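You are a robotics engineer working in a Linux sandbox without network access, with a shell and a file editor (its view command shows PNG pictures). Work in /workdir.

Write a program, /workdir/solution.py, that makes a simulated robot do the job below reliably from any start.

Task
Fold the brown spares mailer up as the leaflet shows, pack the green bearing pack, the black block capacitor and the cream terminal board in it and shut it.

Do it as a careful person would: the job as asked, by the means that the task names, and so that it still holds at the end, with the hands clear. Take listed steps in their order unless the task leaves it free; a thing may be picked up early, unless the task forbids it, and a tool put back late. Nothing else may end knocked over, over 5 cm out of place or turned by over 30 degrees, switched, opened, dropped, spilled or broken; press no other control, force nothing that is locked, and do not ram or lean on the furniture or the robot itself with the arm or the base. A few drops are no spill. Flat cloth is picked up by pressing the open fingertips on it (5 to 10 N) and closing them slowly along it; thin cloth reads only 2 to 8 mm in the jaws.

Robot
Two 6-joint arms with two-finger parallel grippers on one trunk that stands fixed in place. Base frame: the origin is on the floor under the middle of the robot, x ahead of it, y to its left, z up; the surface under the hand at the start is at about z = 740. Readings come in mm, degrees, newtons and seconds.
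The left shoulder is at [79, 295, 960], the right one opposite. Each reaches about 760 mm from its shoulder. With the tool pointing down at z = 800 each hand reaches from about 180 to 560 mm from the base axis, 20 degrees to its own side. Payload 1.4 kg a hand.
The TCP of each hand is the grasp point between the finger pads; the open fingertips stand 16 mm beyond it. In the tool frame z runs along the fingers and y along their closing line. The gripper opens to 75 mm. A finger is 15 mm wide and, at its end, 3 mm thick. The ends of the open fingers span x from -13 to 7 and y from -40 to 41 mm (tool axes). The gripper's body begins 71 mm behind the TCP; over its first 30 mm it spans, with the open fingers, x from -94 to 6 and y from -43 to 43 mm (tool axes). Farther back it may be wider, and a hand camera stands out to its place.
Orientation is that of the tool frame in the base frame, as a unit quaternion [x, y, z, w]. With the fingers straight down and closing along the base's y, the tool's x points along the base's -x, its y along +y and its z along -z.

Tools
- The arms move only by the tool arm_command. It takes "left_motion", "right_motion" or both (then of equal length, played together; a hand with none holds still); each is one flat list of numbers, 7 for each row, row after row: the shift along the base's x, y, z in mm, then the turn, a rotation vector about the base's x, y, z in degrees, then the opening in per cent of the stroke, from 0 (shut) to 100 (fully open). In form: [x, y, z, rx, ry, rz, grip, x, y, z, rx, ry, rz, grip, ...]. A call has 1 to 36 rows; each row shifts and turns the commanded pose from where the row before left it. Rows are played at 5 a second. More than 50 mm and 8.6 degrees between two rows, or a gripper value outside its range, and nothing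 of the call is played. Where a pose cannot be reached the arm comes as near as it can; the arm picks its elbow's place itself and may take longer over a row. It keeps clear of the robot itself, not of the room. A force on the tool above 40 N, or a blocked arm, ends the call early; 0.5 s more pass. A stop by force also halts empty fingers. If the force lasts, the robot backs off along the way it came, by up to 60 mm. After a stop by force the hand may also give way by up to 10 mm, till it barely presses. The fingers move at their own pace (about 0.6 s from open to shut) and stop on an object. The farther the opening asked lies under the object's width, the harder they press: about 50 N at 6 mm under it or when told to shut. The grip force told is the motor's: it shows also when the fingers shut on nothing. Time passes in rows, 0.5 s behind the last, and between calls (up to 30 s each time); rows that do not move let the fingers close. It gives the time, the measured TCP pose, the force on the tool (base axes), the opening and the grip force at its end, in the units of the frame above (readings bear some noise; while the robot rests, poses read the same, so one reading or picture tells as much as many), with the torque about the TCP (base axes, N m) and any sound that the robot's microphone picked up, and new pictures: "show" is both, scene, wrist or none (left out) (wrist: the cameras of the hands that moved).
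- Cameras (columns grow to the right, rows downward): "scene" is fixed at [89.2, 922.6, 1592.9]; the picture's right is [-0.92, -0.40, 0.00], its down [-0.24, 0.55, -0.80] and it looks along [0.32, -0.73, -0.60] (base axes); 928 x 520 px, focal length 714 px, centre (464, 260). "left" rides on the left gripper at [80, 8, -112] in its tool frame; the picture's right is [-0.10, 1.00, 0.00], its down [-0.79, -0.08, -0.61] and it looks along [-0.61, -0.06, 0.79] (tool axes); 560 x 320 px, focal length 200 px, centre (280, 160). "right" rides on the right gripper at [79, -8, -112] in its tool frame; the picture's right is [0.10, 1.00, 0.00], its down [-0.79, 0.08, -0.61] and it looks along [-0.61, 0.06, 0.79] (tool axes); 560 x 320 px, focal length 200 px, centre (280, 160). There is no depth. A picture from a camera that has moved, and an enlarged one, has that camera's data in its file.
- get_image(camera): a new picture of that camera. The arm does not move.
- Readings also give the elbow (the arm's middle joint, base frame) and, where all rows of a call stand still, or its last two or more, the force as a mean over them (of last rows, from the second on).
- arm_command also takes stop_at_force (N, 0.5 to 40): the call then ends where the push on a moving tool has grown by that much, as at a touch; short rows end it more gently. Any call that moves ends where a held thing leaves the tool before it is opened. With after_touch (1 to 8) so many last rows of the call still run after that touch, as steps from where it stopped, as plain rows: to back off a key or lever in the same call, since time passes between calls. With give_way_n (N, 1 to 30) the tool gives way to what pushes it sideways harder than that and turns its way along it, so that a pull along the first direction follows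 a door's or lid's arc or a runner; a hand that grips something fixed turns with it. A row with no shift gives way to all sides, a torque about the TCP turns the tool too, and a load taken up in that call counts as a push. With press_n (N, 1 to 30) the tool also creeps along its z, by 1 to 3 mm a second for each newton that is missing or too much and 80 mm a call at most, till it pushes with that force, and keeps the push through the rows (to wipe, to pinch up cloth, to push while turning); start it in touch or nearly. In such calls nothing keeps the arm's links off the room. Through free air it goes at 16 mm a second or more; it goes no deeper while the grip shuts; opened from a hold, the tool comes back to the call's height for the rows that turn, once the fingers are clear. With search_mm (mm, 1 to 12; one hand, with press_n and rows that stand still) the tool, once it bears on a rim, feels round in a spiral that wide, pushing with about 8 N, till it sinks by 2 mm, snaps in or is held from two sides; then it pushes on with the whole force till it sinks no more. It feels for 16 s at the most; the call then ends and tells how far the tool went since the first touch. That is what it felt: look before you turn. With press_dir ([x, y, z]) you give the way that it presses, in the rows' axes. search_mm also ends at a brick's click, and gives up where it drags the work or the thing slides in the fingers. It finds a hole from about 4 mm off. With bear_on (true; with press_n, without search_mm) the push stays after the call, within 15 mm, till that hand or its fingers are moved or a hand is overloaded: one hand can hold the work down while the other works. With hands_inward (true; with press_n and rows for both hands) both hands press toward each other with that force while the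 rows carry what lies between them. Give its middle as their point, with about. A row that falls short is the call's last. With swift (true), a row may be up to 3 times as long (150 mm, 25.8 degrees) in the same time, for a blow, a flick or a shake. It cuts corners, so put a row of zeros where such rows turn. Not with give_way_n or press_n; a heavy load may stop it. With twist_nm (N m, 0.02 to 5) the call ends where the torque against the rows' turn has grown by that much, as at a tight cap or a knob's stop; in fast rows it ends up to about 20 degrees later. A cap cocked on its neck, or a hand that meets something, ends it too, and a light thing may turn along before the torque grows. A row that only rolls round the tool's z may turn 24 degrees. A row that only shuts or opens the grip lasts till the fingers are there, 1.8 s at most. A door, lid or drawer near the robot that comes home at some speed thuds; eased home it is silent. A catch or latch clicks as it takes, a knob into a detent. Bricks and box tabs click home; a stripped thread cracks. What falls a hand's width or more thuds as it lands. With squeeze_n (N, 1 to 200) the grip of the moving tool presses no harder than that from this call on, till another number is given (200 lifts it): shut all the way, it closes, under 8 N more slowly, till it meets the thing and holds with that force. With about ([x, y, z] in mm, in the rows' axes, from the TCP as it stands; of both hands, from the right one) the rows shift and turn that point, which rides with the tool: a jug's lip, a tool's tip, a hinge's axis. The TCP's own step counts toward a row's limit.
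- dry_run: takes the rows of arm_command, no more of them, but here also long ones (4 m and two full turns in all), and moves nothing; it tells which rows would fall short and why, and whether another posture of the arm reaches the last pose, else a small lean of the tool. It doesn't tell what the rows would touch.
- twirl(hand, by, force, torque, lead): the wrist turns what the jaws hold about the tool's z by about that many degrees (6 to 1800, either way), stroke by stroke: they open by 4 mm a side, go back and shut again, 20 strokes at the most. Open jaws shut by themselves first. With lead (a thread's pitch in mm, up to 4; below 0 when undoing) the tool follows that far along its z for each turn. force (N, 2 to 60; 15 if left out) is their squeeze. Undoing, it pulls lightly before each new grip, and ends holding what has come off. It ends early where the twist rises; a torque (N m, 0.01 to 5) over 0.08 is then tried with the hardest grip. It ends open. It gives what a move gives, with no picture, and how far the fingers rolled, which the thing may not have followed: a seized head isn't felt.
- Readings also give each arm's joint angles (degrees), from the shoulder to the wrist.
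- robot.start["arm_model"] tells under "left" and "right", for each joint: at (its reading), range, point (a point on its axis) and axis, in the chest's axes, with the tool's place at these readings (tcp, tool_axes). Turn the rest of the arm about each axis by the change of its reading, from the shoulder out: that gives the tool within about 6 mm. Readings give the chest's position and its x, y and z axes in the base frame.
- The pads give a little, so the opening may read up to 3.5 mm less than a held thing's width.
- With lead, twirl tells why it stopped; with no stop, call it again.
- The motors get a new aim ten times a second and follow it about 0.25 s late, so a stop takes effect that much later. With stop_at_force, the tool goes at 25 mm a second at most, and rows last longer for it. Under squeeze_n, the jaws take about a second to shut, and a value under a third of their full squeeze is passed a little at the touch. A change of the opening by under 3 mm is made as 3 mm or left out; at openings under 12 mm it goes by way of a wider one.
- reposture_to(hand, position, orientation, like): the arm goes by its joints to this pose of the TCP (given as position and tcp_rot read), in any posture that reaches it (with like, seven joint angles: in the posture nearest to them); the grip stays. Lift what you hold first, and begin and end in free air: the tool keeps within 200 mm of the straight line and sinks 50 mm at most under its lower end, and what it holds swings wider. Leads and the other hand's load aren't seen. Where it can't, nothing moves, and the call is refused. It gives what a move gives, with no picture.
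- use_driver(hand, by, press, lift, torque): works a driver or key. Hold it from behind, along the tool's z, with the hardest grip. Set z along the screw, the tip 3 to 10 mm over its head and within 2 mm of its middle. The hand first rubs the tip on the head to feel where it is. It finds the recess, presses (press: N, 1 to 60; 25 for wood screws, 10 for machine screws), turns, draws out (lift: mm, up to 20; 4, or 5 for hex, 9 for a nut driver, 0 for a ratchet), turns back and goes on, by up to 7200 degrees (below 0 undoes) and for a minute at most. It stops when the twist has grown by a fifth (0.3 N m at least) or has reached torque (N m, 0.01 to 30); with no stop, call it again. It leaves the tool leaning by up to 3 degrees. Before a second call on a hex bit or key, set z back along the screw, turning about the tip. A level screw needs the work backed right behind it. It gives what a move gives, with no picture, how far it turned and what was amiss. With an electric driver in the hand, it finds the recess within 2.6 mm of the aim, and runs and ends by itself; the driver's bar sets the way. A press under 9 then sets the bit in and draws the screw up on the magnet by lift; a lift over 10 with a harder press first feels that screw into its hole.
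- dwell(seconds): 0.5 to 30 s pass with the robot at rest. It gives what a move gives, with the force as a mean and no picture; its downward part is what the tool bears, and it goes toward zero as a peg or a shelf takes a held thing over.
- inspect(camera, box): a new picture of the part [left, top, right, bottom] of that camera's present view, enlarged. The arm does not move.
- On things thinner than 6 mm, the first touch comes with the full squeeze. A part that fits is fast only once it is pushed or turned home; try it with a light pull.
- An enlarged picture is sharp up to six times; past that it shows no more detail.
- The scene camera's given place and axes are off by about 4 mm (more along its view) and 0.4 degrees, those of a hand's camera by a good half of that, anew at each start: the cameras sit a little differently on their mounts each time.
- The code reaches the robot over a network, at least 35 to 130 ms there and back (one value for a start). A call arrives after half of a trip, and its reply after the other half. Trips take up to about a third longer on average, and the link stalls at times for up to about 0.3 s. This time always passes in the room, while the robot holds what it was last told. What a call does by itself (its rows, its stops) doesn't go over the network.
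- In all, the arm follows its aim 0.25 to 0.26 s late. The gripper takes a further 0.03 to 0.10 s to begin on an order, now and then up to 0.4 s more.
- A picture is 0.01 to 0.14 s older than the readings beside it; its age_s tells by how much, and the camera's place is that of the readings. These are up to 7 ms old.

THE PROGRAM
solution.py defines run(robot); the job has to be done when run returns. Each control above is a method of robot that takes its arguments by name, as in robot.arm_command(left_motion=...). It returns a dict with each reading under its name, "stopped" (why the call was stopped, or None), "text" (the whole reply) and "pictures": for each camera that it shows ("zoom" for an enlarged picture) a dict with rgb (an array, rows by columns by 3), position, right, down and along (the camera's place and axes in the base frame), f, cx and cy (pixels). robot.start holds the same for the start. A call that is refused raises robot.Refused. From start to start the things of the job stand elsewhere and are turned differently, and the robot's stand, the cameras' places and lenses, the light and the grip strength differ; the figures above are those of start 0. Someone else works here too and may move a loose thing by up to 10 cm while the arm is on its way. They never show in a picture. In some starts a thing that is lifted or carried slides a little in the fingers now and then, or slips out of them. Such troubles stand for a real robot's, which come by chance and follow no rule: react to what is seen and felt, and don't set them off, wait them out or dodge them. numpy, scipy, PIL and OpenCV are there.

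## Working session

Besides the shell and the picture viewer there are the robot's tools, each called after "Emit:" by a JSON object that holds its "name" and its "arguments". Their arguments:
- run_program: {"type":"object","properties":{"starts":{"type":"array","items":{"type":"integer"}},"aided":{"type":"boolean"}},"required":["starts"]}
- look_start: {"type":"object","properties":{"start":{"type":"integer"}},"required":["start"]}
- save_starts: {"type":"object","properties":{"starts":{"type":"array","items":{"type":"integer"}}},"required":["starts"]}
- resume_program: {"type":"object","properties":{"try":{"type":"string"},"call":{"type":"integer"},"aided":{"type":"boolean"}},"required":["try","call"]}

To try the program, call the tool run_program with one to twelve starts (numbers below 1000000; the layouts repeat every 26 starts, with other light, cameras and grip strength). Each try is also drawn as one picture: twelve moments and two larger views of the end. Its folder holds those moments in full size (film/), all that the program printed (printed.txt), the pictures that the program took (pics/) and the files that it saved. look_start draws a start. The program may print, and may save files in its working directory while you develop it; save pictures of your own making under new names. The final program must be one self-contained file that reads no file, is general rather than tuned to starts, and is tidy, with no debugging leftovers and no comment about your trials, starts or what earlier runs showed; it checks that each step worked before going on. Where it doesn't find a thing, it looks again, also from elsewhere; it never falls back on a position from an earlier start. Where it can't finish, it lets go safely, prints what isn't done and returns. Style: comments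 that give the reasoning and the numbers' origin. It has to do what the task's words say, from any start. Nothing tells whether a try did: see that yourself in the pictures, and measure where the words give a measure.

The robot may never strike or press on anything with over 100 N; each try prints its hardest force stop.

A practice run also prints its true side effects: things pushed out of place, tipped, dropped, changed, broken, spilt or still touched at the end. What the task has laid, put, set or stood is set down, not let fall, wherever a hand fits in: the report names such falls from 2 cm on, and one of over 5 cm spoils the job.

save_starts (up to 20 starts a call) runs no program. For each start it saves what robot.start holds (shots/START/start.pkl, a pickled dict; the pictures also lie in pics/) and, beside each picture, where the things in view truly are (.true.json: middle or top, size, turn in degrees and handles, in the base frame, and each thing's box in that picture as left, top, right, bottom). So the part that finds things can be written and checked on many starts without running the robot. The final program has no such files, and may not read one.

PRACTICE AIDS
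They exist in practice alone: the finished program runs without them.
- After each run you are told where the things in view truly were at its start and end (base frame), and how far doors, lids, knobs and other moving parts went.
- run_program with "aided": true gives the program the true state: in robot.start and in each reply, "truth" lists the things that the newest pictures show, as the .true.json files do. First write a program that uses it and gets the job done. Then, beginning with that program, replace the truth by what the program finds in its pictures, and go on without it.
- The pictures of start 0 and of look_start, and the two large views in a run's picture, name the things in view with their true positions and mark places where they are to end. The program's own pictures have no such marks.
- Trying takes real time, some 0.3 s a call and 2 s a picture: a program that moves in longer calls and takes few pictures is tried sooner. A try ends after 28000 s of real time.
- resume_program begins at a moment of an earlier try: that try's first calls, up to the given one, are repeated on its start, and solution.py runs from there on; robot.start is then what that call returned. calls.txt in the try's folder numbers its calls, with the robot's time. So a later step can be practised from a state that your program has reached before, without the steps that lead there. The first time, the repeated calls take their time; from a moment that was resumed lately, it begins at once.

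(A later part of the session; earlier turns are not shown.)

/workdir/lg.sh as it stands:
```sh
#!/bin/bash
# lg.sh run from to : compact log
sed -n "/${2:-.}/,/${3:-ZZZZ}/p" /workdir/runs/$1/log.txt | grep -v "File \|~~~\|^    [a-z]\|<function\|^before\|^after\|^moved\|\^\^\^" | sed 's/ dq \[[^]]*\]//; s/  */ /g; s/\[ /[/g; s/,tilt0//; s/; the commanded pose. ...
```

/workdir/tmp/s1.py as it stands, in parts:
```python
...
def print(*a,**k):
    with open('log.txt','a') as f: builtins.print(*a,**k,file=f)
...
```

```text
truly, at the start (base frame, mm): brown spares mailer middle [451.0, -120.0, 742.0], turned -14.0 degrees; green bearing pack middle [427.0, 248.0, 749.0], turned -97.0 degrees; brown spares mailer inside top [451.0, -116.0, 743.0], turned -14.0 degrees; black block capacitor middle [525.0, 331.0, 750.0], turned -167.0 degrees; cream terminal board middle [408.0, -276.0, 751.0], turned -122.0 degrees; brown spares mailer left wall top middle [305.0, -83.0, 742.0], turned to -0.0 degrees (shut 90.0, open 0.0); brown spares mailer left outer wall middle [337.0, -91.0, 742.0], turned to -0.0 degrees (shut 90.0, open 0.0); brown spares mailer left inner wall middle [274.0, -75.0, 742.0], turned to -0.0 degrees (shut 90.0, open 0.0); brown spares mailer left front ear middle [323.0, -174.0, 742.0], turned to -0.0 degrees (shut 90.0, open 0.0); brown spares mailer left back ear middle [365.0, -11.0, 742.0], turned to -0.0 degrees (shut 90.0, open 0.0); brown spares mailer front wall middle [430.0, -202.0, 742.0], turned to -0.0 degrees (shut 90.0, open 0.0); brown spares mailer back wall middle [471.0, -36.0, 742.0], turned to -0.1 degrees (shut 90.0, open 0.0); brown spares mailer left lid wing middle [397.0, 70.0, 742.0], turned to -0.0 degrees (shut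 90.0, open 0.0); brown spares mailer lid middle [492.0, 45.0, 742.0], turned to -0.0 degrees (shut 90.0, open 0.0); brown spares mailer right front ear middle [536.0, -228.0, 742.0], turned to -0.0 degrees (shut 90.0, open 0.0); brown spares mailer right outer wall middle [564.0, -148.0, 742.0], turned to -0.0 degrees (shut 90.0, open 0.0)
truly, at the end (base frame, mm): brown spares mailer middle [358.0, -44.0, 742.0], turned -50.0 degrees; green bearing pack middle [380.0, 351.0, 749.0], turned -82.0 degrees; brown spares mailer inside top [361.0, -42.0, 743.0], turned -50.0 degrees; black block capacitor middle [525.0, 331.0, 750.0], turned -167.0 degrees; cream terminal board middle [489.0, -354.0, 751.0], turned -96.0 degrees; brown spares mailer left lid wing middle [427.0, 140.0, 742.0], turned to -0.0 degrees (shut 90.0, open 0.0); brown spares mailer left back ear middle [353.0, 94.0, 742.0], turned to 0.1 degrees (shut 90.0, open 0.0); brown spares mailer lid middle [489.0, 64.0, 741.0], turned to 0.0 degrees (shut 90.0, open 0.0); brown spares mailer left outer wall middle [283.0, 47.0, 742.0], turned to -0.0 degrees (shut 90.0, open 0.0); brown spares mailer left wall top middle [262.0, 71.0, 742.0], turned to 0.1 degrees (shut 90.0, open 0.0); brown spares mailer back wall middle [424.0, 10.0, 742.0], turned to -0.0 degrees (shut 90.0, open 0.0); brown spares mailer left inner wall middle [242.0, 96.0, 742.0], turned to 0.0 degrees (shut 90.0, open 0.0); brown spares mailer tuck flap middle [550.0, 115.0, 742.0], turned to 0.0 degrees (shut 90.0, open 0.0); brown spares mailer left front ear middle [223.0, -13.0, 742.0], turned to 0.0 degrees (shut 90.0, open 0.0); brown spares mailer right lid wing middle [552.0, -11.0, 742.0], turned to 0.1 degrees (shut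 90.0, open 0.0); brown spares mailer right back ear middle [493.0, -75.0, 742.0], turned to 0.1 degrees (shut 90.0, open 0.0)
truly, parts that move: brown spares mailer left wall top turns from 90 (shut) to 0 (open) degrees: -0 at the start, -0 to 0.1 on the way, 0.1 at the end; brown spares mailer left outer wall turns from 90 (shut) to 0 (open) degrees: -0 at the start, -0 to -0 on the way, -0 at the end; brown spares mailer left inner wall turns from 90 (shut) to 0 (open) degrees: -0 at the start, -0 to -0 on the way, 0 at the end; brown spares mailer left front ear turns from 90 (shut) to 0 (open) degrees: -0 at the start, -0 to -0 on the way, 0 at the end; brown spares mailer left back ear turns from 90 (shut) to 0 (open) degrees: -0 at the start, -0 to 0.1 on the way, 0.1 at the end; brown spares mailer front wall turns from 90 (shut) to 0 (open) degrees: -0 at the start, -0 to -0 on the way, -0 at the end; brown spares mailer back wall turns from 90 (shut) to 0 (open) degrees: -0.1 at the start, -0.1 to -0 on the way, -0 at the end; brown spares mailer left lid wing turns from 90 (shut) to 0 (open) degrees: -0 at the start, -0 to -0 on the way, -0 at the end
FAILED  67, in call
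           ~~~~~~~~~~~~^^
Refused: it found no way there; nothing moved

start 4: the program ran to its end; ended at 438 s after 203 calls; force stops 1, the hardest at 40 N; side effects: none; picture: runs/056_start4/film.png
truly, at the start (base frame, mm): brown spares mailer middle [433.0, 158.0, 741.0], turned -63.0 degrees; green bearing pack middle [382.0, 499.0, 749.0], turned -166.0 degrees; brown spares mailer inside top [436.0, 160.0, 743.0], turned -63.0 degrees; black block capacitor middle [509.0, 398.0, 750.0], turned -1.0 degrees; cream terminal board middle [585.0, -76.0, 751.0], turned -67.0 degrees; brown spares mailer left inner wall middle [350.0, 320.0, 741.0], turned to 0.0 degrees (shut 90.0, open 0.0); brown spares mailer left wall top middle [365.0, 291.0, 741.0], turned to 0.0 degrees (shut 90.0, open 0.0); brown spares mailer left outer wall middle [379.0, 263.0, 741.0], turned to -0.0 degrees (shut 90.0, open 0.0); brown spares mailer front wall middle [357.0, 119.0, 741.0], turned to 0.0 degrees (shut 90.0, open 0.0); brown spares mailer right front ear middle [408.0, 22.0, 741.0], turned to -0.0 degrees (shut 90.0, open 0.0); brown spares mailer left front ear middle [308.0, 217.0, 741.0], turned to -0.0 degrees (shut 90.0, open 0.0); brown spares mailer left back ear middle [458.0, 294.0, 741.0], turned to 0.0 degrees (shut 90.0, open 0.0); brown spares mailer right outer wall middle [486.0, 53.0, 741.0], turned to -0.0 degrees (shut 90.0, open 0.0); brown spares mailer right wall top middle [501.0, 25.0, 741.0], turned to 0.0 degrees (shut 90.0, open 0.0); brown spares mailer right inner wall middle [516.0, -4.0, 741.0], turned to 0.0 degrees (shut 90.0, open 0.0); brown spares mailer left lid wing middle [540.0, 323.0, 741.0],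 turned to 0.0 degrees (shut 90.0, open 0.0)
truly, at the end (base frame, mm): brown spares mailer middle [420.0, -16.0, 742.0], turned -93.0 degrees; green bearing pack middle [382.0, 499.0, 749.0], turned -166.0 degrees; brown spares mailer inside top [424.0, -17.0, 743.0], turned -93.0 degrees; black block capacitor middle [509.0, 398.0, 750.0], turned -1.0 degrees; cream terminal board middle [626.0, -326.0, 751.0], turned -93.0 degrees; brown spares mailer right front ear middle [342.0, -121.0, 766.0], turned to -21.6 degrees (shut 90.0, open 0.0); brown spares mailer right lid wing middle [509.0, -118.0, 849.0], turned to 18.4 degrees (shut 90.0, open 0.0); brown spares mailer left front ear middle [353.0, 95.0, 766.0], turned to -21.9 degrees (shut 90.0, open 0.0); brown spares mailer right inner wall middle [411.0, -198.0, 742.0], turned to 0.0 degrees (shut 90.0, open 0.0); brown spares mailer right wall top middle [412.0, -166.0, 742.0], turned to 0.0 degrees (shut 90.0, open 0.0); brown spares mailer left inner wall middle [429.0, 165.0, 742.0], turned to 0.1 degrees (shut 90.0, open 0.0); brown spares mailer right outer wall middle [414.0, -134.0, 742.0], turned to 0.0 degrees (shut 90.0, open 0.0); brown spares mailer left lid wing middle [525.0, 77.0, 847.0], turned to 0.1 degrees (shut 90.0, open 0.0); brown spares mailer left wall top middle [427.0, 133.0, 742.0], turned to -0.1 degrees (shut 90.0, open 0.0); brown spares mailer right back ear middle [480.0, -129.0, 768.0], turned to 1.2 degrees (shut 90.0, open 0.0); brown spares mailer front wall middle [356.0, -13.0, 769.0], turned to 75.3 degrees (shut 90.0, open 0.0)
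truly, parts that move: brown spares mailer left inner wall turns from 90 (shut) to 0 (open) degrees: 0 at the start, 0 to 0.2 on the way, 0.1 at the end; brown spares mailer left wall top turns from 90 (shut) to 0 (open) degrees: 0 at the start, -0.1 to 0 on the way, -0.1 at the end; brown spares mailer left outer wall turns from 90 (shut) to 0 (open) degrees: -0 at the start, -0 to 0.3 on the way, 0 at the end; brown spares mailer front wall turns from 90 (shut) to 0 (open) degrees: 0 at the start, -0.1 to 150.8 on the way, 75.3 at the end; brown spares mailer right front ear turns from 90 (shut) to 0 (open) degrees: -0 at the start, -44.3 to 0.1 on the way, -21.6 at the end; brown spares mailer left front ear turns from 90 (shut) to 0 (open) degrees: -0 at the start, -44.3 to 0.1 on the way, -21.9 at the end; brown spares mailer left back ear turns from 90 (shut) to 0 (open) degrees: 0 at the start, -4.8 to 0.1 on the way, -1 at the end; brown spares mailer right outer wall turns from 90 (shut) to 0 (open) degrees: -0 at the start, -0 to 0.5 on the way, 0 at the end
FAILED ^^^^^^^^^^^^^^^^^^^^^^^^^^^^^^^^^^^^^^^^^^^^^^^^^^
  File "solution.py", line 1576, in fold
    raise Stuck(f"the {short[0]} did not stay folded")
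<run_path>.Stuck: the front wall did not stay folded

start 6: the program ran to its end; ended at 661 s after 282 calls; force stops 0; side effects: none; picture: runs/056_start6/film.png
truly, at the start (base frame, mm): brown spares mailer middle [523.0, 24.0, 742.0], turned 159.0 degrees; green bearing pack middle [461.0, 350.0, 749.0], turned -74.0 degrees; brown spares mailer inside top [521.0, 21.0, 743.0], turned 159.0 degrees; black block capacitor middle [563.0, 289.0, 750.0], turned 106.0 degrees; cream terminal board middle [535.0, -274.0, 751.0], turned -119.0 degrees; brown spares mailer right lid wing middle [369.0, -98.0, 742.0], turned to -0.0 degrees (shut 90.0, open 0.0); brown spares mailer right back ear middle [390.0, -14.0, 742.0], turned to -0.0 degrees (shut 90.0, open 0.0); brown spares mailer right inner wall middle [353.0, 91.0, 742.0], turned to -0.0 degrees (shut 90.0, open 0.0); brown spares mailer right wall top middle [383.0, 79.0, 742.0], turned to -0.0 degrees (shut 90.0, open 0.0); brown spares mailer right outer wall middle [413.0, 67.0, 742.0], turned to -0.0 degrees (shut 90.0, open 0.0); brown spares mailer lid middle [460.0, -133.0, 742.0], turned to -0.0 degrees (shut 90.0, open 0.0); brown spares mailer back wall middle [491.0, -55.0, 742.0], turned to -0.1 degrees (shut 90.0, open 0.0); brown spares mailer tuck flap middle [431.0, -208.0, 742.0], turned to 0.0 degrees (shut 90.0, open 0.0); brown spares mailer right front ear middle [451.0, 143.0, 742.0], turned to -0.0 degrees (shut 90.0, open 0.0); brown spares mailer left lid wing middle [552.0, -170.0, 742.0], turned to -0.0 degrees (shut 90.0, open 0.0); brown spares mailer front wall middle [554.0, 104.0, 742.0], turned to -0.0 degrees (shut 90.0, open 0.0)
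truly, at the end (base frame, mm): brown spares mailer middle [419.0, -2.0, 751.0], turned -87.0 degrees; green bearing pack middle [461.0, 350.0, 749.0], turned -74.0 degrees; brown spares mailer inside top [423.0, -2.0, 752.0], turned -87.0 degrees; black block capacitor middle [550.0, 322.0, 750.0], turned 94.0 degrees; cream terminal board middle [536.0, -337.0, 751.0], turned -93.0 degrees; brown spares mailer right front ear middle [391.0, -89.0, 789.0], turned to 88.8 degrees (shut 90.0, open 0.0); brown spares mailer left front ear middle [383.0, 81.0, 789.0], turned to 89.5 degrees (shut 90.0, open 0.0); brown spares mailer left inner wall middle [410.0, 179.0, 751.0], turned to -0.0 degrees (shut 90.0, open 0.0); brown spares mailer right inner wall middle [428.0, -183.0, 757.0], turned to 12.4 degrees (shut 90.0, open 0.0); brown spares mailer left wall top middle [411.0, 147.0, 751.0], turned to -0.0 degrees (shut 90.0, open 0.0); brown spares mailer right wall top middle [426.0, -152.0, 751.0], turned to -0.6 degrees (shut 90.0, open 0.0); brown spares mailer left outer wall middle [413.0, 115.0, 751.0], turned to 0.0 degrees (shut 90.0, open 0.0); brown spares mailer right outer wall middle [424.0, -120.0, 751.0], turned to 0.1 degrees (shut 90.0, open 0.0); brown spares mailer front wall middle [362.0, -5.0, 789.0], turned to 79.0 degrees (shut 90.0, open 0.0); brown spares mailer left back ear middle [497.0, 101.0, 762.0], turned to 55.5 degrees (shut 90.0, open 0.0); brown spares mailer right back ear middle [506.0, -90.0, 766.0], turned to 74.8 degrees (shut 90.0, open 0.0)
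truly, parts that move: brown spares mailer right lid wing turns from 90 (shut) to 0 (open) degrees: -0 at the start, -0 to 39.6 on the way, 18.7 at the end; brown spares mailer right back ear turns from 90 (shut) to 0 (open) degrees: -0 at the start, -4.6 to 129.3 on the way, 74.8 at the end; brown spares mailer right inner wall turns from 90 (shut) to 0 (open) degrees: -0 at the start, -0.4 to 36 on the way, 12.4 at the end; brown spares mailer right wall top turns from 90 (shut) to 0 (open) degrees: -0 at the start, -0.7 to 5.2 on the way, -0.6 at the end; brown spares mailer right outer wall turns from 90 (shut) to 0 (open) degrees: -0 at the start, -0.2 to 0.2 on the way, 0.1 at the end; brown spares mailer lid turns from 90 (shut) to 0 (open) degrees: -0 at the start, -11.8 to 0.3 on the way, -0.5 at the end; brown spares mailer back wall turns from 90 (shut) to 0 (open) degrees: -0.1 at the start, -0.1 to 137 on the way, 8.4 at the end; brown spares mailer tuck flap turns from 90 (shut) to 0 (open) degrees: 0 at the start, -1.3 to 0.3 on the way, -1.3 at the end
FAILED ^^^^^^^^^^^^^^^^^^^^^^^^^^^^^^^^^^^^^^^^^^^^^^
  File "solution.py", line 1576, in fold
    raise Stuck(f"the {short[0]} did not stay folded")
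<run_path>.Stuck: the left front ear did not stay folded

start 8: the program ran to its end; ended at 681 s after 331 calls; force stops 0; side effects: none; picture: runs/056_start8/film.png
truly, at the start (base frame, mm): brown spares mailer middle [455.0, 140.0, 741.0], turned -75.0 degrees; green bearing pack middle [524.0, 402.0, 749.0], turned -60.0 degrees; brown spares mailer inside top [459.0, 141.0, 743.0], turned -75.0 degrees; black block capacitor middle [607.0, 270.0, 753.0], turned 19.0 degrees; cream terminal board middle [482.0, -217.0, 751.0], turned 110.0 degrees; brown spares mailer left front ear middle [346.0, 225.0, 741.0], turned to -0.0 degrees (shut 90.0, open 0.0); brown spares mailer right front ear middle [402.0, 12.0, 742.0], turned to -0.0 degrees (shut 90.0, open 0.0); brown spares mailer left inner wall middle [410.0, 315.0, 742.0], turned to -0.0 degrees (shut 90.0, open 0.0); brown spares mailer left wall top middle [418.0, 285.0, 742.0], turned to -0.0 degrees (shut 90.0, open 0.0); brown spares mailer left outer wall middle [426.0, 253.0, 741.0], turned to 0.0 degrees (shut 90.0, open 0.0); brown spares mailer front wall middle [373.0, 118.0, 742.0], turned to -0.0 degrees (shut 90.0, open 0.0); brown spares mailer right outer wall middle [485.0, 26.0, 742.0], turned to -0.0 degrees (shut 90.0, open 0.0); brown spares mailer right wall top middle [493.0, -6.0, 742.0], turned to -0.0 degrees (shut 90.0, open 0.0); brown spares mailer right inner wall middle [501.0, -36.0, 742.0], turned to -0.0 degrees (shut 90.0, open 0.0); brown spares mailer left back ear middle [509.0, 267.0, 741.0], turned to 0.0 degrees (shut 90.0, open 0.0); brown spares mailer back wall middle [538.0, 161.0, 741.0], turned to -0.0 degrees (shut 90.0,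 open 0.0)
truly, at the end (base frame, mm): brown spares mailer middle [419.0, 7.0, 741.0], turned -93.0 degrees; green bearing pack middle [524.0, 402.0, 749.0], turned -60.0 degrees; brown spares mailer inside top [423.0, 7.0, 743.0], turned -93.0 degrees; black block capacitor middle [542.0, 337.0, 750.0], turned -85.0 degrees; cream terminal board middle [486.0, -344.0, 751.0], turned 85.0 degrees; brown spares mailer left lid wing middle [478.0, 101.0, 856.0], turned to 20.8 degrees (shut 90.0, open 0.0); brown spares mailer right lid wing middle [476.0, -94.0, 855.0], turned to 0.4 degrees (shut 90.0, open 0.0); brown spares mailer tuck flap middle [485.0, 4.0, 934.0], turned to -1.0 degrees (shut 90.0, open 0.0); brown spares mailer left wall top middle [423.0, 92.0, 800.0], turned to 80.3 degrees (shut 90.0, open 0.0); brown spares mailer lid middle [481.0, 4.0, 854.0], turned to 0.1 degrees (shut 90.0, open 0.0); brown spares mailer left outer wall middle [423.0, 95.0, 771.0], turned to 89.6 degrees (shut 90.0, open 0.0); brown spares mailer right back ear middle [448.0, -82.0, 770.0], turned to 83.2 degrees (shut 90.0, open 0.0); brown spares mailer right inner wall middle [410.0, -174.0, 746.0], turned to 8.7 degrees (shut 90.0, open 0.0); brown spares mailer right front ear middle [382.0, -78.0, 770.0], turned to 85.9 degrees (shut 90.0, open 0.0); brown spares mailer right wall top middle [412.0, -143.0, 742.0], turned to 0.5 degrees (shut 90.0, open 0.0); brown spares mailer right outer wall middle [413.0, -111.0, 742.0], turned to 0.1 degrees (shut 90.0, open 0.0)
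truly, parts that move: brown spares mailer left front ear turns from 90 (shut) to 0 (open) degrees: -0 at the start, -27.9 to 150.2 on the way, 89.5 at the end; brown spares mailer right front ear turns from 90 (shut) to 0 (open) degrees: -0 at the start, -27.9 to 149.7 on the way, 85.9 at the end; brown spares mailer left inner wall turns from 90 (shut) to 0 (open) degrees: -0 at the start, -0.6 to 109.3 on the way, 98.9 at the end; brown spares mailer left wall top turns from 90 (shut) to 0 (open) degrees: -0 at the start, -0 to 99 on the way, 80.3 at the end; brown spares mailer left outer wall turns from 90 (shut) to 0 (open) degrees: 0 at the start, -0.1 to 90.6 on the way, 89.6 at the end; brown spares mailer front wall turns from 90 (shut) to 0 (open) degrees: -0 at the start, -0 to 146.8 on the way, 87.6 at the end; brown spares mailer right outer wall turns from 90 (shut) to 0 (open) degrees: -0 at the start, -0.1 to 0.4 on the way, 0.1 at the end; brown spares mailer right wall top turns from 90 (shut) to 0 (open) degrees: -0 at the start, -0 to 0.6 on the way, 0.5 at the end
FAILED )
    ~~~~~~~~~^^^^^^^^^^^^^^^^^^^^^^^^^^^^^^^^^^^^^^^^^^^^
  File "solution.py", line 1137, in look
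    raise Stuck("the mailer was lost from sight")
<run_path>.Stuck: the mailer was lost from sight

start 12: the program ran to its end; ended at 680 s after 308 calls; force stops 0; side effects: none; picture: runs/056_start12/film.png
truly, at the start (base frame, mm): brown spares mailer middle [495.0, 103.0, 742.0], turned 153.0 degrees; green bearing pack middle [553.0, 259.0, 749.0], turned 148.0 degrees; brown spares mailer inside top [493.0, 99.0, 743.0], turned 153.0 degrees; black block capacitor middle [654.0, 366.0, 750.0], turned 177.0 degrees; cream terminal board middle [433.0, -316.0, 751.0], turned 155.0 degrees; brown spares mailer right lid wing middle [329.0, -3.0, 742.0], turned to -0.0 degrees (shut 90.0, open 0.0); brown spares mailer tuck flap middle [380.0, -119.0, 742.0], turned to 0.0 degrees (shut 90.0, open 0.0); brown spares mailer lid middle [417.0, -48.0, 742.0], turned to -0.0 degrees (shut 90.0, open 0.0); brown spares mailer right back ear middle [359.0, 79.0, 742.0], turned to -0.0 degrees (shut 90.0, open 0.0); brown spares mailer back wall middle [455.0, 27.0, 742.0], turned to -0.1 degrees (shut 90.0, open 0.0); brown spares mailer left lid wing middle [504.0, -94.0, 742.0], turned to 0.0 degrees (shut 90.0, open 0.0); brown spares mailer right outer wall middle [390.0, 157.0, 742.0], turned to -0.0 degrees (shut 90.0, open 0.0); brown spares mailer right wall top middle [362.0, 172.0, 742.0], turned to -0.0 degrees (shut 90.0, open 0.0); brown spares mailer right inner wall middle [334.0, 186.0, 742.0], turned to -0.0 degrees (shut 90.0, open 0.0); brown spares mailer left back ear middle [554.0, -22.0, 742.0], turned to -0.0 degrees (shut 90.0, open 0.0); brown spares mailer right front ear middle [436.0, 228.0, 742.0], turned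 to -0.0 degrees (shut 90.0, open 0.0)
truly, at the end (base frame, mm): brown spares mailer middle [422.0, -13.0, 741.0], turned -82.0 degrees; green bearing pack middle [557.0, 329.0, 749.0], turned -177.0 degrees; brown spares mailer inside top [426.0, -12.0, 743.0], turned -82.0 degrees; black block capacitor middle [481.0, 360.0, 750.0], turned -171.0 degrees; cream terminal board middle [472.0, -352.0, 751.0], turned 172.0 degrees; brown spares mailer left lid wing middle [490.0, 97.0, 849.0], turned to 0.1 degrees (shut 90.0, open 0.0); brown spares mailer right lid wing middle [512.0, -98.0, 852.0], turned to 18.6 degrees (shut 90.0, open 0.0); brown spares mailer tuck flap middle [540.0, 4.0, 920.0], turned to -1.0 degrees (shut 90.0, open 0.0); brown spares mailer right wall top middle [434.0, -97.0, 800.0], turned to 80.8 degrees (shut 90.0, open 0.0); brown spares mailer left wall top middle [410.0, 72.0, 800.0], turned to 79.8 degrees (shut 90.0, open 0.0); brown spares mailer lid middle [504.0, -1.0, 849.0], turned to -25.6 degrees (shut 90.0, open 0.0); brown spares mailer right outer wall middle [435.0, -100.0, 771.0], turned to 89.6 degrees (shut 90.0, open 0.0); brown spares mailer right inner wall middle [434.0, -93.0, 772.0], turned to 98.4 degrees (shut 90.0, open 0.0); brown spares mailer right front ear middle [402.0, -101.0, 770.0], turned to 89.5 degrees (shut 90.0, open 0.0); brown spares mailer right back ear middle [466.0, -92.0, 770.0], turned to 89.5 degrees (shut 90.0, open 0.0); brown spares mailer left outer wall middle [409.0, 75.0, 771.0], turned to 89.6 degrees (shut 90.0, open 0.0)
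truly, parts that move: brown spares mailer right lid wing turns from 90 (shut) to 0 (open) degrees: -0 at the start, -0 to 39.6 on the way, 18.6 at the end; brown spares mailer tuck flap turns from 90 (shut) to 0 (open) degrees: 0 at the start, -1.3 to 0.2 on the way, -1 at the end; brown spares mailer lid turns from 90 (shut) to 0 (open) degrees: -0 at the start, -27.1 to 0.9 on the way, -25.6 at the end; brown spares mailer right back ear turns from 90 (shut) to 0 (open) degrees: -0 at the start, -8.7 to 147.6 on the way, 89.5 at the end; brown spares mailer back wall turns from 90 (shut) to 0 (open) degrees: -0.1 at the start, -0.2 to 139 on the way, 88.7 at the end; brown spares mailer left lid wing turns from 90 (shut) to 0 (open) degrees: 0 at the start, 0 to 0.2 on the way, 0.1 at the end; brown spares mailer right outer wall turns from 90 (shut) to 0 (open) degrees: -0 at the start, -0.4 to 90.4 on the way, 89.6 at the end; brown spares mailer right wall top turns from 90 (shut) to 0 (open) degrees: -0 at the start, -0.1 to 98.7 on the way, 80.8 at the end
FAILED )
    ~~~~~~~~~^^^^^^^^^^^^^^^^^^^^^^^^^^^^^^^^^^^^^^^^^^^^
  File "solution.py", line 1137, in look
    raise Stuck("the mailer was lost from sight")
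<run_path>.Stuck: the mailer was lost from sight

start 15: the program ran to its end; ended at 715 s after 362 calls; force stops 1, the hardest at 40 N; side effects: none; picture: runs/056_start15/film.png
truly, at the start (base frame, mm): brown spares mailer middle [395.0, 125.0, 742.0], turned -71.0 degrees; green bearing pack middle [389.0, 307.0, 752.0], turned 154.0 degrees; brown spares mailer inside top [399.0, 126.0, 743.0], turned -71.0 degrees; black block capacitor middle [506.0, 294.0, 753.0], turned 8.0 degrees; cream terminal board middle [355.0, -271.0, 751.0], turned -39.0 degrees; brown spares mailer left outer wall middle [358.0, 236.0, 742.0], turned to -0.0 degrees (shut 90.0, open 0.0); brown spares mailer left wall top middle [347.0, 267.0, 742.0], turned to 0.0 degrees (shut 90.0, open 0.0); brown spares mailer left front ear middle [280.0, 202.0, 742.0], turned to -0.0 degrees (shut 90.0, open 0.0); brown spares mailer right front ear middle [351.0, -6.0, 742.0], turned to -0.0 degrees (shut 90.0, open 0.0); brown spares mailer left inner wall middle [337.0, 297.0, 741.0], turned to 0.0 degrees (shut 90.0, open 0.0); brown spares mailer left back ear middle [440.0, 256.0, 742.0], turned to 0.0 degrees (shut 90.0, open 0.0); brown spares mailer front wall middle [315.0, 98.0, 742.0], turned to -0.0 degrees (shut 90.0, open 0.0); brown spares mailer right outer wall middle [433.0, 14.0, 742.0], turned to 0.0 degrees (shut 90.0, open 0.0); brown spares mailer right wall top middle [443.0, -17.0, 742.0], turned to -0.0 degrees (shut 90.0, open 0.0); brown spares mailer right inner wall middle [454.0, -47.0, 742.0], turned to -0.0 degrees (shut 90.0, open 0.0); brown spares mailer back wall middle [477.0, 152.0, 742.0], turned to 0.0 degrees (shut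 90.0, open 0.0)
truly, at the end (base frame, mm): brown spares mailer middle [375.0, -12.0, 795.0], turned -80.0 degrees; green bearing pack middle [535.0, 379.0, 749.0], turned -169.0 degrees; black block capacitor middle [331.0, 380.0, 750.0], turned 18.0 degrees; cream terminal board middle [511.0, -345.0, 751.0], turned -5.0 degrees; brown spares mailer right front ear middle [406.0, -95.0, 838.0], turned to 85.2 degrees (shut 90.0, open 0.0); brown spares mailer right inner wall middle [416.0, -187.0, 799.0], turned to 20.2 degrees (shut 90.0, open 0.0); brown spares mailer left wall top middle [400.0, 118.0, 811.0], turned to 33.6 degrees (shut 90.0, open 0.0); brown spares mailer left front ear middle [378.0, 76.0, 838.0], turned to 87.0 degrees (shut 90.0, open 0.0); brown spares mailer left inner wall middle [418.0, 95.0, 816.0], turned to 70.0 degrees (shut 90.0, open 0.0); brown spares mailer right outer wall middle [395.0, -128.0, 795.0], turned to 1.1 degrees (shut 90.0, open 0.0); brown spares mailer front wall middle [382.0, -11.0, 861.0], turned to 83.2 degrees (shut 90.0, open 0.0); brown spares mailer left outer wall middle [378.0, 96.0, 802.0], turned to 52.0 degrees (shut 90.0, open 0.0); brown spares mailer right back ear middle [433.0, -91.0, 768.0], turned to 85.1 degrees (shut 90.0, open 0.0); brown spares mailer left lid wing middle [489.0, 105.0, 751.0], turned to 19.3 degrees (shut 90.0, open 0.0); brown spares mailer right lid wing middle [521.0, -87.0, 744.0], turned to 0.8 degrees (shut 90.0, open 0.0); brown spares mailer back wall middle [421.0, -4.0, 743.0], turned to 74.6 degrees (shut 90.0, open 0.0)
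truly, parts that move: brown spares mailer left outer wall turns from 90 (shut) to 0 (open) degrees: -0 at the start, -0.1 to 90.6 on the way, 52 at the end; brown spares mailer left wall top turns from 90 (shut) to 0 (open) degrees: 0 at the start, -0.2 to 61.4 on the way, 33.6 at the end; brown spares mailer left front ear turns from 90 (shut) to 0 (open) degrees: -0 at the start, -14.3 to 152.2 on the way, 87 at the end; brown spares mailer right front ear turns from 90 (shut) to 0 (open) degrees: -0 at the start, -14.3 to 152.6 on the way, 85.2 at the end; brown spares mailer left inner wall turns from 90 (shut) to 0 (open) degrees: 0 at the start, -0.2 to 124.2 on the way, 70 at the end; brown spares mailer left back ear turns from 90 (shut) to 0 (open) degrees: 0 at the start, -2.2 to 147.1 on the way, 85.7 at the end; brown spares mailer front wall turns from 90 (shut) to 0 (open) degrees: -0 at the start, -0.1 to 141.7 on the way, 83.2 at the end; brown spares mailer right outer wall turns from 90 (shut) to 0 (open) degrees: 0 at the start, -0.1 to 1.6 on the way, 1.1 at the end
FAILED )
    ~~~~~~~~~^^^^^^^^^^^^^^^^^^^^^^^^^^^^^^^^^^^^^^^^^^^^
  File "solution.py", line 1137, in look
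    raise Stuck("the mailer was lost from sight")
<run_path>.Stuck: the mailer was lost from sight

start 22: the program ran to its end; ended at 880 s after 439 calls; force stops 0; side effects: none; picture: runs/056_start22/film.png
truly, at the start (base frame, mm): brown spares mailer middle [359.0, 154.0, 742.0], turned -94.0 degrees; green bearing pack middle [386.0, 357.0, 752.0], turned 35.0 degrees; brown spares mailer inside top [363.0, 154.0, 743.0], turned -94.0 degrees; black block capacitor middle [274.0, 348.0, 750.0], turned 35.0 degrees; cream terminal board middle [505.0, -191.0, 751.0], turned -138.0 degrees; brown spares mailer right front ear middle [267.0, 51.0, 742.0], turned to -0.0 degrees (shut 90.0, open 0.0); brown spares mailer right wall top middle [348.0, 5.0, 742.0], turned to 0.0 degrees (shut 90.0, open 0.0); brown spares mailer right inner wall middle [346.0, -27.0, 742.0], turned to 0.0 degrees (shut 90.0, open 0.0); brown spares mailer right outer wall middle [351.0, 37.0, 742.0], turned to -0.0 degrees (shut 90.0, open 0.0); brown spares mailer left wall top middle [371.0, 304.0, 742.0], turned to -0.0 degrees (shut 90.0, open 0.0); brown spares mailer left outer wall middle [368.0, 271.0, 742.0], turned to 0.0 degrees (shut 90.0, open 0.0); brown spares mailer left front ear middle [284.0, 270.0, 742.0], turned to -0.0 degrees (shut 90.0, open 0.0); brown spares mailer left inner wall middle [373.0, 335.0, 741.0], turned to 0.0 degrees (shut 90.0, open 0.0); brown spares mailer front wall middle [275.0, 161.0, 742.0], turned to -0.0 degrees (shut 90.0, open 0.0); brown spares mailer right back ear middle [435.0, 38.0, 741.0], turned to 0.0 degrees (shut 90.0, open 0.0); brown spares mailer left back ear middle [452.0, 257.0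, 741.0], turned to 0.0 degrees (shut 90.0, open 0.0)
truly, at the end (base frame, mm): brown spares mailer middle [368.0, -20.0, 741.0], turned -86.0 degrees; green bearing pack middle [363.0, 29.0, 752.0], turned -87.0 degrees; brown spares mailer inside top [372.0, -19.0, 743.0], turned -86.0 degrees; black block capacitor middle [365.0, -17.0, 753.0], turned 4.0 degrees; cream terminal board middle [365.0, -57.0, 754.0], turned 4.0 degrees; brown spares mailer right wall top middle [374.0, -105.0, 800.0], turned to 81.7 degrees (shut 90.0, open 0.0); brown spares mailer right lid wing middle [370.0, -96.0, 789.0], turned to 93.0 degrees (shut 90.0, open 0.0); brown spares mailer left wall top middle [362.0, 65.0, 800.0], turned to 80.8 degrees (shut 90.0, open 0.0); brown spares mailer right outer wall middle [375.0, -108.0, 771.0], turned to 89.6 degrees (shut 90.0, open 0.0); brown spares mailer right inner wall middle [374.0, -101.0, 772.0], turned to 97.6 degrees (shut 90.0, open 0.0); brown spares mailer left lid wing middle [360.0, 55.0, 789.0], turned to 93.7 degrees (shut 90.0, open 0.0); brown spares mailer left outer wall middle [362.0, 69.0, 771.0], turned to 89.6 degrees (shut 90.0, open 0.0); brown spares mailer lid middle [370.0, -20.0, 810.0], turned to 78.2 degrees (shut 90.0, open 0.0); brown spares mailer tuck flap middle [316.0, -24.0, 795.0], turned to 98.9 degrees (shut 90.0, open 0.0); brown spares mailer front wall middle [312.0, -24.0, 770.0], turned to 89.5 degrees (shut 90.0, open 0.0); brown spares mailer back wall middle [424.0, -16.0, 771.0], turned to 90.7 degrees (shut 90.0, open 0.0)
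truly, parts that move: brown spares mailer right front ear turns from 90 (shut) to 0 (open) degrees: -0 at the start, -19.6 to 153.8 on the way, 89.5 at the end; brown spares mailer right wall top turns from 90 (shut) to 0 (open) degrees: 0 at the start, -0.1 to 98.7 on the way, 81.7 at the end; brown spares mailer right inner wall turns from 90 (shut) to 0 (open) degrees: 0 at the start, -0.3 to 105.2 on the way, 97.6 at the end; brown spares mailer right outer wall turns from 90 (shut) to 0 (open) degrees: -0 at the start, -0.1 to 90.5 on the way, 89.6 at the end; brown spares mailer left wall top turns from 90 (shut) to 0 (open) degrees: -0 at the start, -0.1 to 97.6 on the way, 80.8 at the end; brown spares mailer left outer wall turns from 90 (shut) to 0 (open) degrees: 0 at the start, -0.1 to 90.6 on the way, 89.6 at the end; brown spares mailer left front ear turns from 90 (shut) to 0 (open) degrees: -0 at the start, -19.6 to 151.2 on the way, 89.5 at the end; brown spares mailer left inner wall turns from 90 (shut) to 0 (open) degrees: 0 at the start, -0.2 to 105.6 on the way, 98.4 at the end
```

```bash
cd /workdir; for s in 18 11 5 0 1 2 4 6 8 12 15 22; do echo "== $s: $(grep -c . runs/056_start$s/log.txt) lines; $(grep -h 'RETRY\|TROUBLE\|leant' runs/056_start$s/log.txt | cut -c1-70 | sed "s/TROUBLE Stopped(.stopped in row/T/; s/RETRY/R/" | tr '\n' ';')"; done
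```

```text
== 18: 212 lines; T 1 (right hand): the force on the tool ;R ['front wall'];R ['left lid wing'];R ['back wall'];  !! 172 the right forearm leant on something, up to 7 N;  !! 177 the right forearm leant on something, up to 5 N;R ['left inner wall'];
== 11: 292 lines;   !! 123 the right forearm leant on something, up to 8 N;R ['right inner wall'];R ['left inner wall'];R ['lid'];
== 5: 242 lines; TROUBLE Dropped('a part slipped from the fingers');TROUBLE Stopped('an arm fell short of its pose');  !! 132 the left forearm leant on something, up to 5 N;  !! 137 the left forearm leant on something, up to 10 N;R ['lid'];
== 0: 280 lines; R ['right lid wing'];  !! 151 the left forearm leant on something, up to 5 N;R ['right inner wall'];R ['left inner wall'];R ['right lid wing'];R ['lid'];
== 1: 208 lines; R ['front wall'];R ['front wall'];  !! 158 the right forearm leant on something, up to 8 N;R side 0;R side 0;TROUBLE Stopped('an arm fell short of its pose');R side 0;TROUBLE OutOfReach("the right hand can't reach [ 571. -107.  800.]");R side 0;
== 2: 94 lines; TROUBLE Stopped('an arm fell short of its pose');T 11 (right hand): the force on the tool;
== 4: 139 lines; T 4 (left hand): the force on the tool p;R ['front wall'];R ['front wall'];R ['front wall'];R ['front wall'];
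== 6: 173 lines; R ['front wall'];R ['left back ear'];R ['left front ear', 'left back ear'];R ['left front ear', 'left back ear'];R ['left front ear', 'left back ear'];
== 8: 204 lines; R ['left lid wing'];  !! 214 the right forearm leant on something, up to 5 N;  !! 215 the right forearm leant on something, up to 5 N;  !! 218 the right forearm leant on something, up to 10 N;
== 12: 209 lines; R ['front wall'];TROUBLE Stopped('an arm fell short of its pose');  !! 181 the left forearm leant on something, up to 4 N;  !! 204 the right forearm leant on something, up to 11 N;  !! 205 the right forearm leant on something, up to 14 N;  !! 206 the right forearm leant on something, up to 15 N;  !! 207 the right forearm leant on something, up to 14 N;
== 15: 220 lines; T 1 (right hand): the force on the tool ;R ['front wall'];  !! 153 the right forearm leant on something, up to 6 N;R ['right inner wall'];R ['right inner wall'];R ['left inner wall'];R side 0;
== 22: 258 lines;   !! 132 the left forearm leant on something, up to 4 N;R ['right inner wall'];R ['lid'];
```

```bash
cd /workdir; ./lg.sh 056_start2 'gains' | cut -c1-200 | tail -32; echo; ./lg.sh 056_start4 'CHECKPOINT placed' | cut -c1-200
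```

```text
 spot cream terminal board 1.77 [491. -355.] 84
 err [1.9 0.5] 0.0
 gains [240, 0, 0] best 5
 spot green bearing pack 1.02 [430. 252.] 84
 err [2.9 5.5] 1.0
 grip miss [1.3 -1. 0.1] lean 10
 opening 49.1 50.0
 spot green bearing pack 1.81 [383. 348.] 9
 err [2.9 -1.5] 1.0
 gains [0, 0, 0] best 0
 flat 598 [451.5 -121.5] -14.009864239534814
[flat] c59 t157 box(451,-121,-14) 
 green [380.1 349.5 749. ] yaw -82.0 in box [-182.8 439.8 9. ] -68 tilt 0
 cream [489.1 -355.5 751. ] yaw -96.0 in box [93.5 -217.9 11. ] -82 tilt 0
 push right (137.3-80j) 15 0 -> 354 -27 -41
 flat 497 [353.1 -34.3] -44.69212438728151
[flat] c65 t172 box(352,-33,-45) 
 push right (-125.8+182j) 35 70 -> 387 -52 -79
 !! 67 stopped in row 11 (right hand): the force on the tool passed its limit at 40 N (the readings are from after the stop)
TROUBLE Stopped('stopped in row 11 (right hand): the force on the tool passed its limit at 40 N (the readings are from after the stop)
 !! 69 right hand OOR: row 9 (row 9: the arm would meet the other arm; short by 13.0 mm and 0.0 degrees)
Traceback (most recent call last):
<run_path>.Stopped: stopped in row 11 (right hand): the force on the tool passed its limit at 40 N (the readings are from after the stop)

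During handling of the above exception, another exception occurred:

Traceback (most recent call last):
Refused: it found no way there; nothing moved

[failed] c73 t186 box(358,-45,-50)   r tip [-104.9 156.9 139.9] miss [2.8 1.5 10.1] F [0.2 -3.3 3.3] gap 15.2


CHECKPOINT placed call 64
lean 0 force 18.0 landed 6.3 -5.3
slid 2 -4.9 -2.0
gap 74.4 miss [-0.1 -1.5 0.6]
[rolled] c71 t185 box(390,-14,-93) FW17  r tip [42.6 -58.1 17.3] miss [2.4 -5.8 5.6] F [-0.1 -2.3 -16.9] gap 52.1
[look FW] c76 t191 box(390,-14,-93)   share 0.97 (391,-13,-93) FW17 | d(1.2,0.8,-0.4) 
CHECKPOINT prised call 76
lean 30 force 13.9 landed 6.0 1.8
slid 5 -5.2 2.0
gap 73.2 miss [4.4 3.2 1.1]
[rolled] c88 t214 box(389,-10,-92) RLW17  r tip [73.5 170.7 16.7] miss [2.3 3.2 6.2] F [1.6 -0.1 -12.3] gap 49.3
[look RLW] c93 t220 box(389,-10,-92)   share 0.97 (389,-9,-92) RLW16 | d(0.2,0.9,-0.3) 
CHECKPOINT wing call 93
felt 1.6
[under] c99 t231 box(389,-10,-92) RLW24  r tip [94.7 177.5 22.7] miss [-1.7 0.5 -0.5] F [-0.9 0.2 0.1] gap 36.0
[wing held] c101 t233 box(389,-10,-92) RLW29  r tip [96.1 179.4 16. ] miss [-1.6 -1.2 -1.1] F [-0.3 -0. 0.4] gap 11.2
[lifted] c103 t237 box(388,-10,-92) BW60 lid-4 RLW39  r tip [94.9 108.6 116.9] miss [-0.5 -3.1 -3.4] F [1.2 -3.9 0.9] gap 2.5
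[look BW] c109 t246 box(389,-10,-92) BW25 lid0 RLW19  share 0.99 (389,-9,-92) BW25 lid1 RLW17 | d(-0.1,0.5,-0.4) 
[flat] c114 t260 box(390,-9,-91) BW136 LBE-2 lid-15 RBE-2  r tip [67.2 27.7 38. ] miss [-1.2 -1.1 -3.6] F [-0.1 -7.6 -8.4] gap 0.0
[look BW] c119 t276 box(389,-9,-91) BW137 LBE-5 lid-17 RBE1  share 0.94 (390,-7,-91) BW77 lid-3 | d(1.5,1.2,-0.3) BW-60 lid+13 LBE+3
CHECKPOINT back call 119
[look ] c127 t289 box(409,-8,-93) BW78 LBE-1 lid-4  share 0.91 (409,-7,-93) BW69 | d(0.6,0.3,-0.0) BW-9
felt 1.4
[under] c137 t303 box(409,-8,-93) BW70  r tip [39.2 -114. 4.2] miss [0.8 2. 1. ] F [0. 1.3 -2.3] gap 0.0
[upright] c138 t305 box(409,-8,-93) FW96  r tip [39. -56.1 55.8] miss [0.9 -4.8 -6.5] F [-1.6 6.4 -2.5] gap 0.0
[holder] c138 t305 box(409,-8,-93)   l tip [25.9 14.6 2.7] miss [-0.9 1.4 3.5] F [0.9 -0.8 -12.1] gap 0.0
[flat] c141 t308 box(409,-8,-93) FW148 LFE-29 RFE-29  r tip [46. -23. 28.6] miss [-6. 3.3 0.9] F [-4.4 11.1 -14.9] gap 0.0
[look FW] c146 t324 box(410,-8,-93) FW151 LFE-22 RFE-22  share 0.78 (410,-7,-93) FW66 BW69 | d(0.1,0.6,0.2) FW-85 RFE+22 LFE+21
RETRY ['front wall']
CHECKPOINT retry146 call 146
felt 1.4
[under] c156 t340 box(410,-8,-93) FW90  r tip [38.9 -112.7 5.9] miss [1.1 0.7 -0.6] F [-0.2 1.3 -2.3] gap 0.0
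[upright] c157 t343 box(410,-8,-93)   r tip [39.5 -41. 69.5] miss [0.3 -19.9 -20.2] F [-1.8 3. -2.5] gap 0.0
[holder] c157 t343 box(410,-8,-93)   l tip [27.3 14.3 2.9] miss [-2.3 1.7 3.3] F [0.4 -0.5 -12.6] gap 0.0
[flat] c159 t345 box(410,-8,-93) FW110  r tip [43.9 -3.4 38.5] miss [-3.9 -15.3 -10.4] F [-1.1 0.2 -5.5] gap 0.0
[look FW] c164 t361 box(410,-8,-93) FW75  share 0.78 (410,-7,-93) FW65 BW69 | d(0.5,0.5,0.0) FW-10 RFE+22 LFE+21
RETRY ['front wall']
CHECKPOINT retry164 call 164
felt 1.1
[under] c173 t376 box(410,-8,-93)   r tip [45.3 -122.4 3. ] miss [-5.5 10.6 2. ] F [-1.2 5.2 -6.9] gap 0.0
[upright] c174 t378 box(410,-8,-93) FW90  r tip [39.6 -40.4 69.3] miss [0.3 -20.5 -20. ] F [-1.4 2.2 -2.2] gap 0.0
[holder] c174 t378 box(410,-8,-93)   l tip [27.3 14.3 2.7] miss [-2.4 1.7 3.5] F [0.3 -0.5 -12.7] gap 0.0
[flat] c178 t382 box(410,-8,-93) FW113  r tip [44.7 -1.5 37.4] miss [-4.7 -16.2 -10.5] F [-0.8 0. -6.4] gap 0.0
[look FW] c183 t398 box(410,-8,-93)   share 0.78 (410,-7,-93) FW65 BW68 | d(0.3,0.2,-0.0) FW-48 RFE+21 LFE+21
RETRY ['front wall']
CHECKPOINT retry183 call 183
felt 1.3
[under] c190 t413 box(410,-8,-93) FW75  r tip [37.4 -111. 6. ] miss [2.6 -1. -0.9] F [-0. 0.4 -0.8] gap 0.0
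[upright] c191 t415 box(410,-8,-93) FW90  r tip [39.5 -41.2 68.2] miss [0.4 -19.7 -18.9] F [-1.8 3. -2.7] gap 0.0
[holder] c191 t415 box(410,-8,-93)   l tip [27.3 14.1 2.8] miss [-2.3 2. 3.5] F [0.5 -0.5 -12.6] gap 0.0
[flat] c195 t419 box(410,-8,-93) FW115  r tip [45.3 2. 36.3] miss [-5.3 -19. -10.9] F [-0.7 -1.4 -6. ] gap 0.0
[look FW] c200 t435 box(410,-8,-93) FW75  share 0.77 (410,-8,-93) FW65 BW69 | d(0.2,0.0,-0.1) FW-10 RFE+21 LFE+21
RETRY ['front wall']
CHECKPOINT retry200 call 200
Traceback (most recent call last):
<run_path>.Stuck: the front wall did not stay folded

[failed] c203 t435 box(410,-8,-93)   r tip [203.8 -119. 293.8] miss [0.8 3.7 -2.4] F [0.6 -0.4 2.5] gap 75.0
```

```bash
cd /workdir; for s in 18 4 15; do echo "== $s"; grep -B5 -A3 "passed its limit" runs/056_start$s/log.txt | cut -c1-150 | head -10; done; echo; for s in 5 12; do echo "== $s"; grep -B4 -A2 "fell short" runs/056_start$s/log.txt | cut -c1-200| head -12; done; grep -B6 -A6 Dropped runs/056_start5/log.txt | cut -c1-150; sed -n 64,70p runs/056_start2/calls.txt | cut -c1-200
```

```text
== 18
== set_out done, cpu 91
CHECKPOINT placed call 77
== <function run.<locals>.<lambda> at 0x7fc86c6f28e0> done, cpu 0
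lean 5 force 18.0 landed 7.3 -5.6
slid 2 -7.5 -1.4
  !! 85 stopped in row 1 (right hand): the force on the tool passed its limit at 40 N (the readings are from after the stop); the commanded pose is no
TROUBLE Stopped('stopped in row 1 (right hand): the force on the tool passed its limit at 40 N (the readings are from after the stop); the commanded p
[look FW] c93 t243 box(422,0,-89,tilt0) 
      share 0.91 (421,0,-89) FW5 | d(-0.1,0.3,-0.2) FW+4
RETRY ['front wall']
== 4
      cream [ 615.8 -317.7  751. ] yaw -93.0 in box [518.9 -47.8  11. ] -30 tilt 0
   push left (-105+207.7j) 15 0 -> 341 31 -73
   flat 487 [334.5  41.9] -68.7147851886988
[flat] c41 t131 box(335,41,-69,tilt0) 
   push left (-137.3+80j) -5 0 -> 363 7 -82
  !! 45 stopped in row 4 (left hand): the force on the tool passed its limit at 40 N (the readings are from after the stop); the commanded pose is now
TROUBLE Stopped('stopped in row 4 (left hand): the force on the tool passed its limit at 40 N (the readings are from after the stop); the commanded po
   flat 476 [334.4  42.2] -68.72901555326222
[flat] c53 t145 box(335,41,-69,tilt0) 
   push left (-137.3+80j) -5 0 -> 374 -13 -89
== 15
== set_out done, cpu 63
CHECKPOINT placed call 85
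== <function run.<locals>.<lambda> at 0x7f475e1b28e0> done, cpu 0
lean 0 force 18.0 landed 6.2 -5.1
slid 2 -4.1 -2.8
  !! 90 stopped in row 1 (right hand): the force on the tool passed its limit at 40 N (the readings are from after the stop); the commanded pose is no
TROUBLE Stopped('stopped in row 1 (right hand): the force on the tool passed its limit at 40 N (the readings are from after the stop); the commanded p
[look FW] c98 t219 box(387,-19,-86,tilt0) 
      share 0.85 (388,-18,-86) FW3 | d(0.8,1.2,0.3) FW+3
RETRY ['front wall']

== 5
gap 74.1 miss [-0.8  0.1  1.5]
[rolled] c85 t234 box(391,-4,-92,tilt0) FW45
      r tip [ 43.3 -62.1  21. ] miss [ 1.7 -2.3  2.4] F [ -0.4  -1.4 -15.8] dq [-0.3 -0.2  0.4  0.6 -0.7 -0.5] gap 66.1
  !! 86 right hand out of reach, approached as far as the arm can: row 1 (row 1: the arm can't take that pose from this posture; short by 0.0 mm and 5.0 degrees)
TROUBLE Stopped('an arm fell short of its pose')
  !! 88 right hand out of reach, approached as far as the arm can: row 1 (row 1: joint 4 at its end (1 is at the shoulder); short by 53.0 mm and 5.0 degrees)
[look FW] c94 t242 box(395,-4,-93,tilt0) FW18
== 12
      r tip [ 97.2 180.   14.3] miss [-2.7 -1.9  0.6] F [-0.5 -0.2  0.1] dq [ 0.2  0.  -0.   0.1 -0.4  0.2] gap 15.1
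[lifted] c164 t378 box(412,-18,-91,tilt0) BW58 lid-4 RLW40
      r tip [ 95.7 109.9 114. ] miss [-1.4 -4.4 -0.5] F [ 1.5 -4.5  2. ] dq [-0.2  0.   0.3 -0.  -1.1  1.4] gap 2.5
  !! 166 right hand out of reach, approached as far as the arm can: row 1 (row 1: the arm can't take that pose from this posture; short by 0.0 mm and 3.0 degrees)
TROUBLE Stopped('an arm fell short of its pose')
[look BW] c174 t391 box(415,-15,-86,tilt0) BW23 lid0 RLW19
      share 0.96 (415,-15,-87) BW24 lid1 RLW18 | d(-0.6,0.5,-0.6) FW+3
   gains [30, 0, 316] best 5
   spot cream terminal board 1.78 [ 496. -242.] 81
      err [ 1.9 -0.3] 0.0
   grip miss [-0.2  0.6 -1. ] lean 10
   opening 55.1 56.0
  !! 36 stopped in row 6 (right hand): the held thing left the tool; the commanded pose is now the measured one
TROUBLE Dropped('a part slipped from the fingers')
   spot cream terminal board 1.79 [ 492. -321.] 81
      err [0.9 1.7] -1.0
   gains [30, 0, 44] best 1
   spot cream terminal board 1.75 [ 493. -323.] 81
      err [ 1.9 -0.3] -1.0
   grip miss [-0.2 -0.  -0.1] lean 10
64 172.2 s get_image
65 172.3 s get_image
66 178.8 s arm_command
67 181.7 s arm_command
68 183.1 s arm_command
69 185.7 s arm_command
70 185.8 s get_image
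```

```bash
cd /workdir; ls runs/056_start2/film | head -20; grep -h "landed\|^slid" runs/056_start*/log.txt | grep -A1 "^lean [05] " | paste - - - | cut -c1-80 | head -20; python3 - <<'EOF'
import cv2,numpy as np
a=cv2.imread('/workdir/runs/056_start2/z073.jpg'); print(a.shape)
cv2.imwrite('/workdir/tmp/m.png',a)
EOF
```

```text
00_0s.png
01_9s.png
02_31s.png
03_49s.png
04_64s.png
05_100s.png
06_114s.png
07_129s.png
08_146s.png
09_158s.png
10_182s.png
11_186s.png
lean 5 force 18.0 landed 6.1 0.3	slid 3 -8.1 0.2	--
lean 0 force 18.0 landed 7.3 -5.6	slid 2 -8.8 0.1	--
lean 0 force 18.0 landed 6.7 -4.9	slid 2 -5.9 0.7	lean 5 force 20.0 landed 7.5 -
slid 2 -6.4 -1.0	--	lean 0 force 18.0 landed 6.2 -5.1
slid 2 -4.1 -2.8	lean 5 force 20.0 landed 8.6 -3.8	slid 2 -5.4 0.5
--	lean 5 force 18.0 landed 7.3 -5.6	slid 2 -7.5 -1.4
--	lean 0 force 18.0 landed 5.8 -0.0	slid 3 -7.7 0.2
--	lean 0 force 18.0 landed 6.3 -5.3	slid 2 -4.9 -2.0
--	lean 5 force 18.0 landed 6.8 -5.0	slid 2 -4.5 -1.2
--	lean 5 force 18.0 landed 7.2 -5.3	slid 2 -7.1 -1.1
(320, 1680, 3)
```

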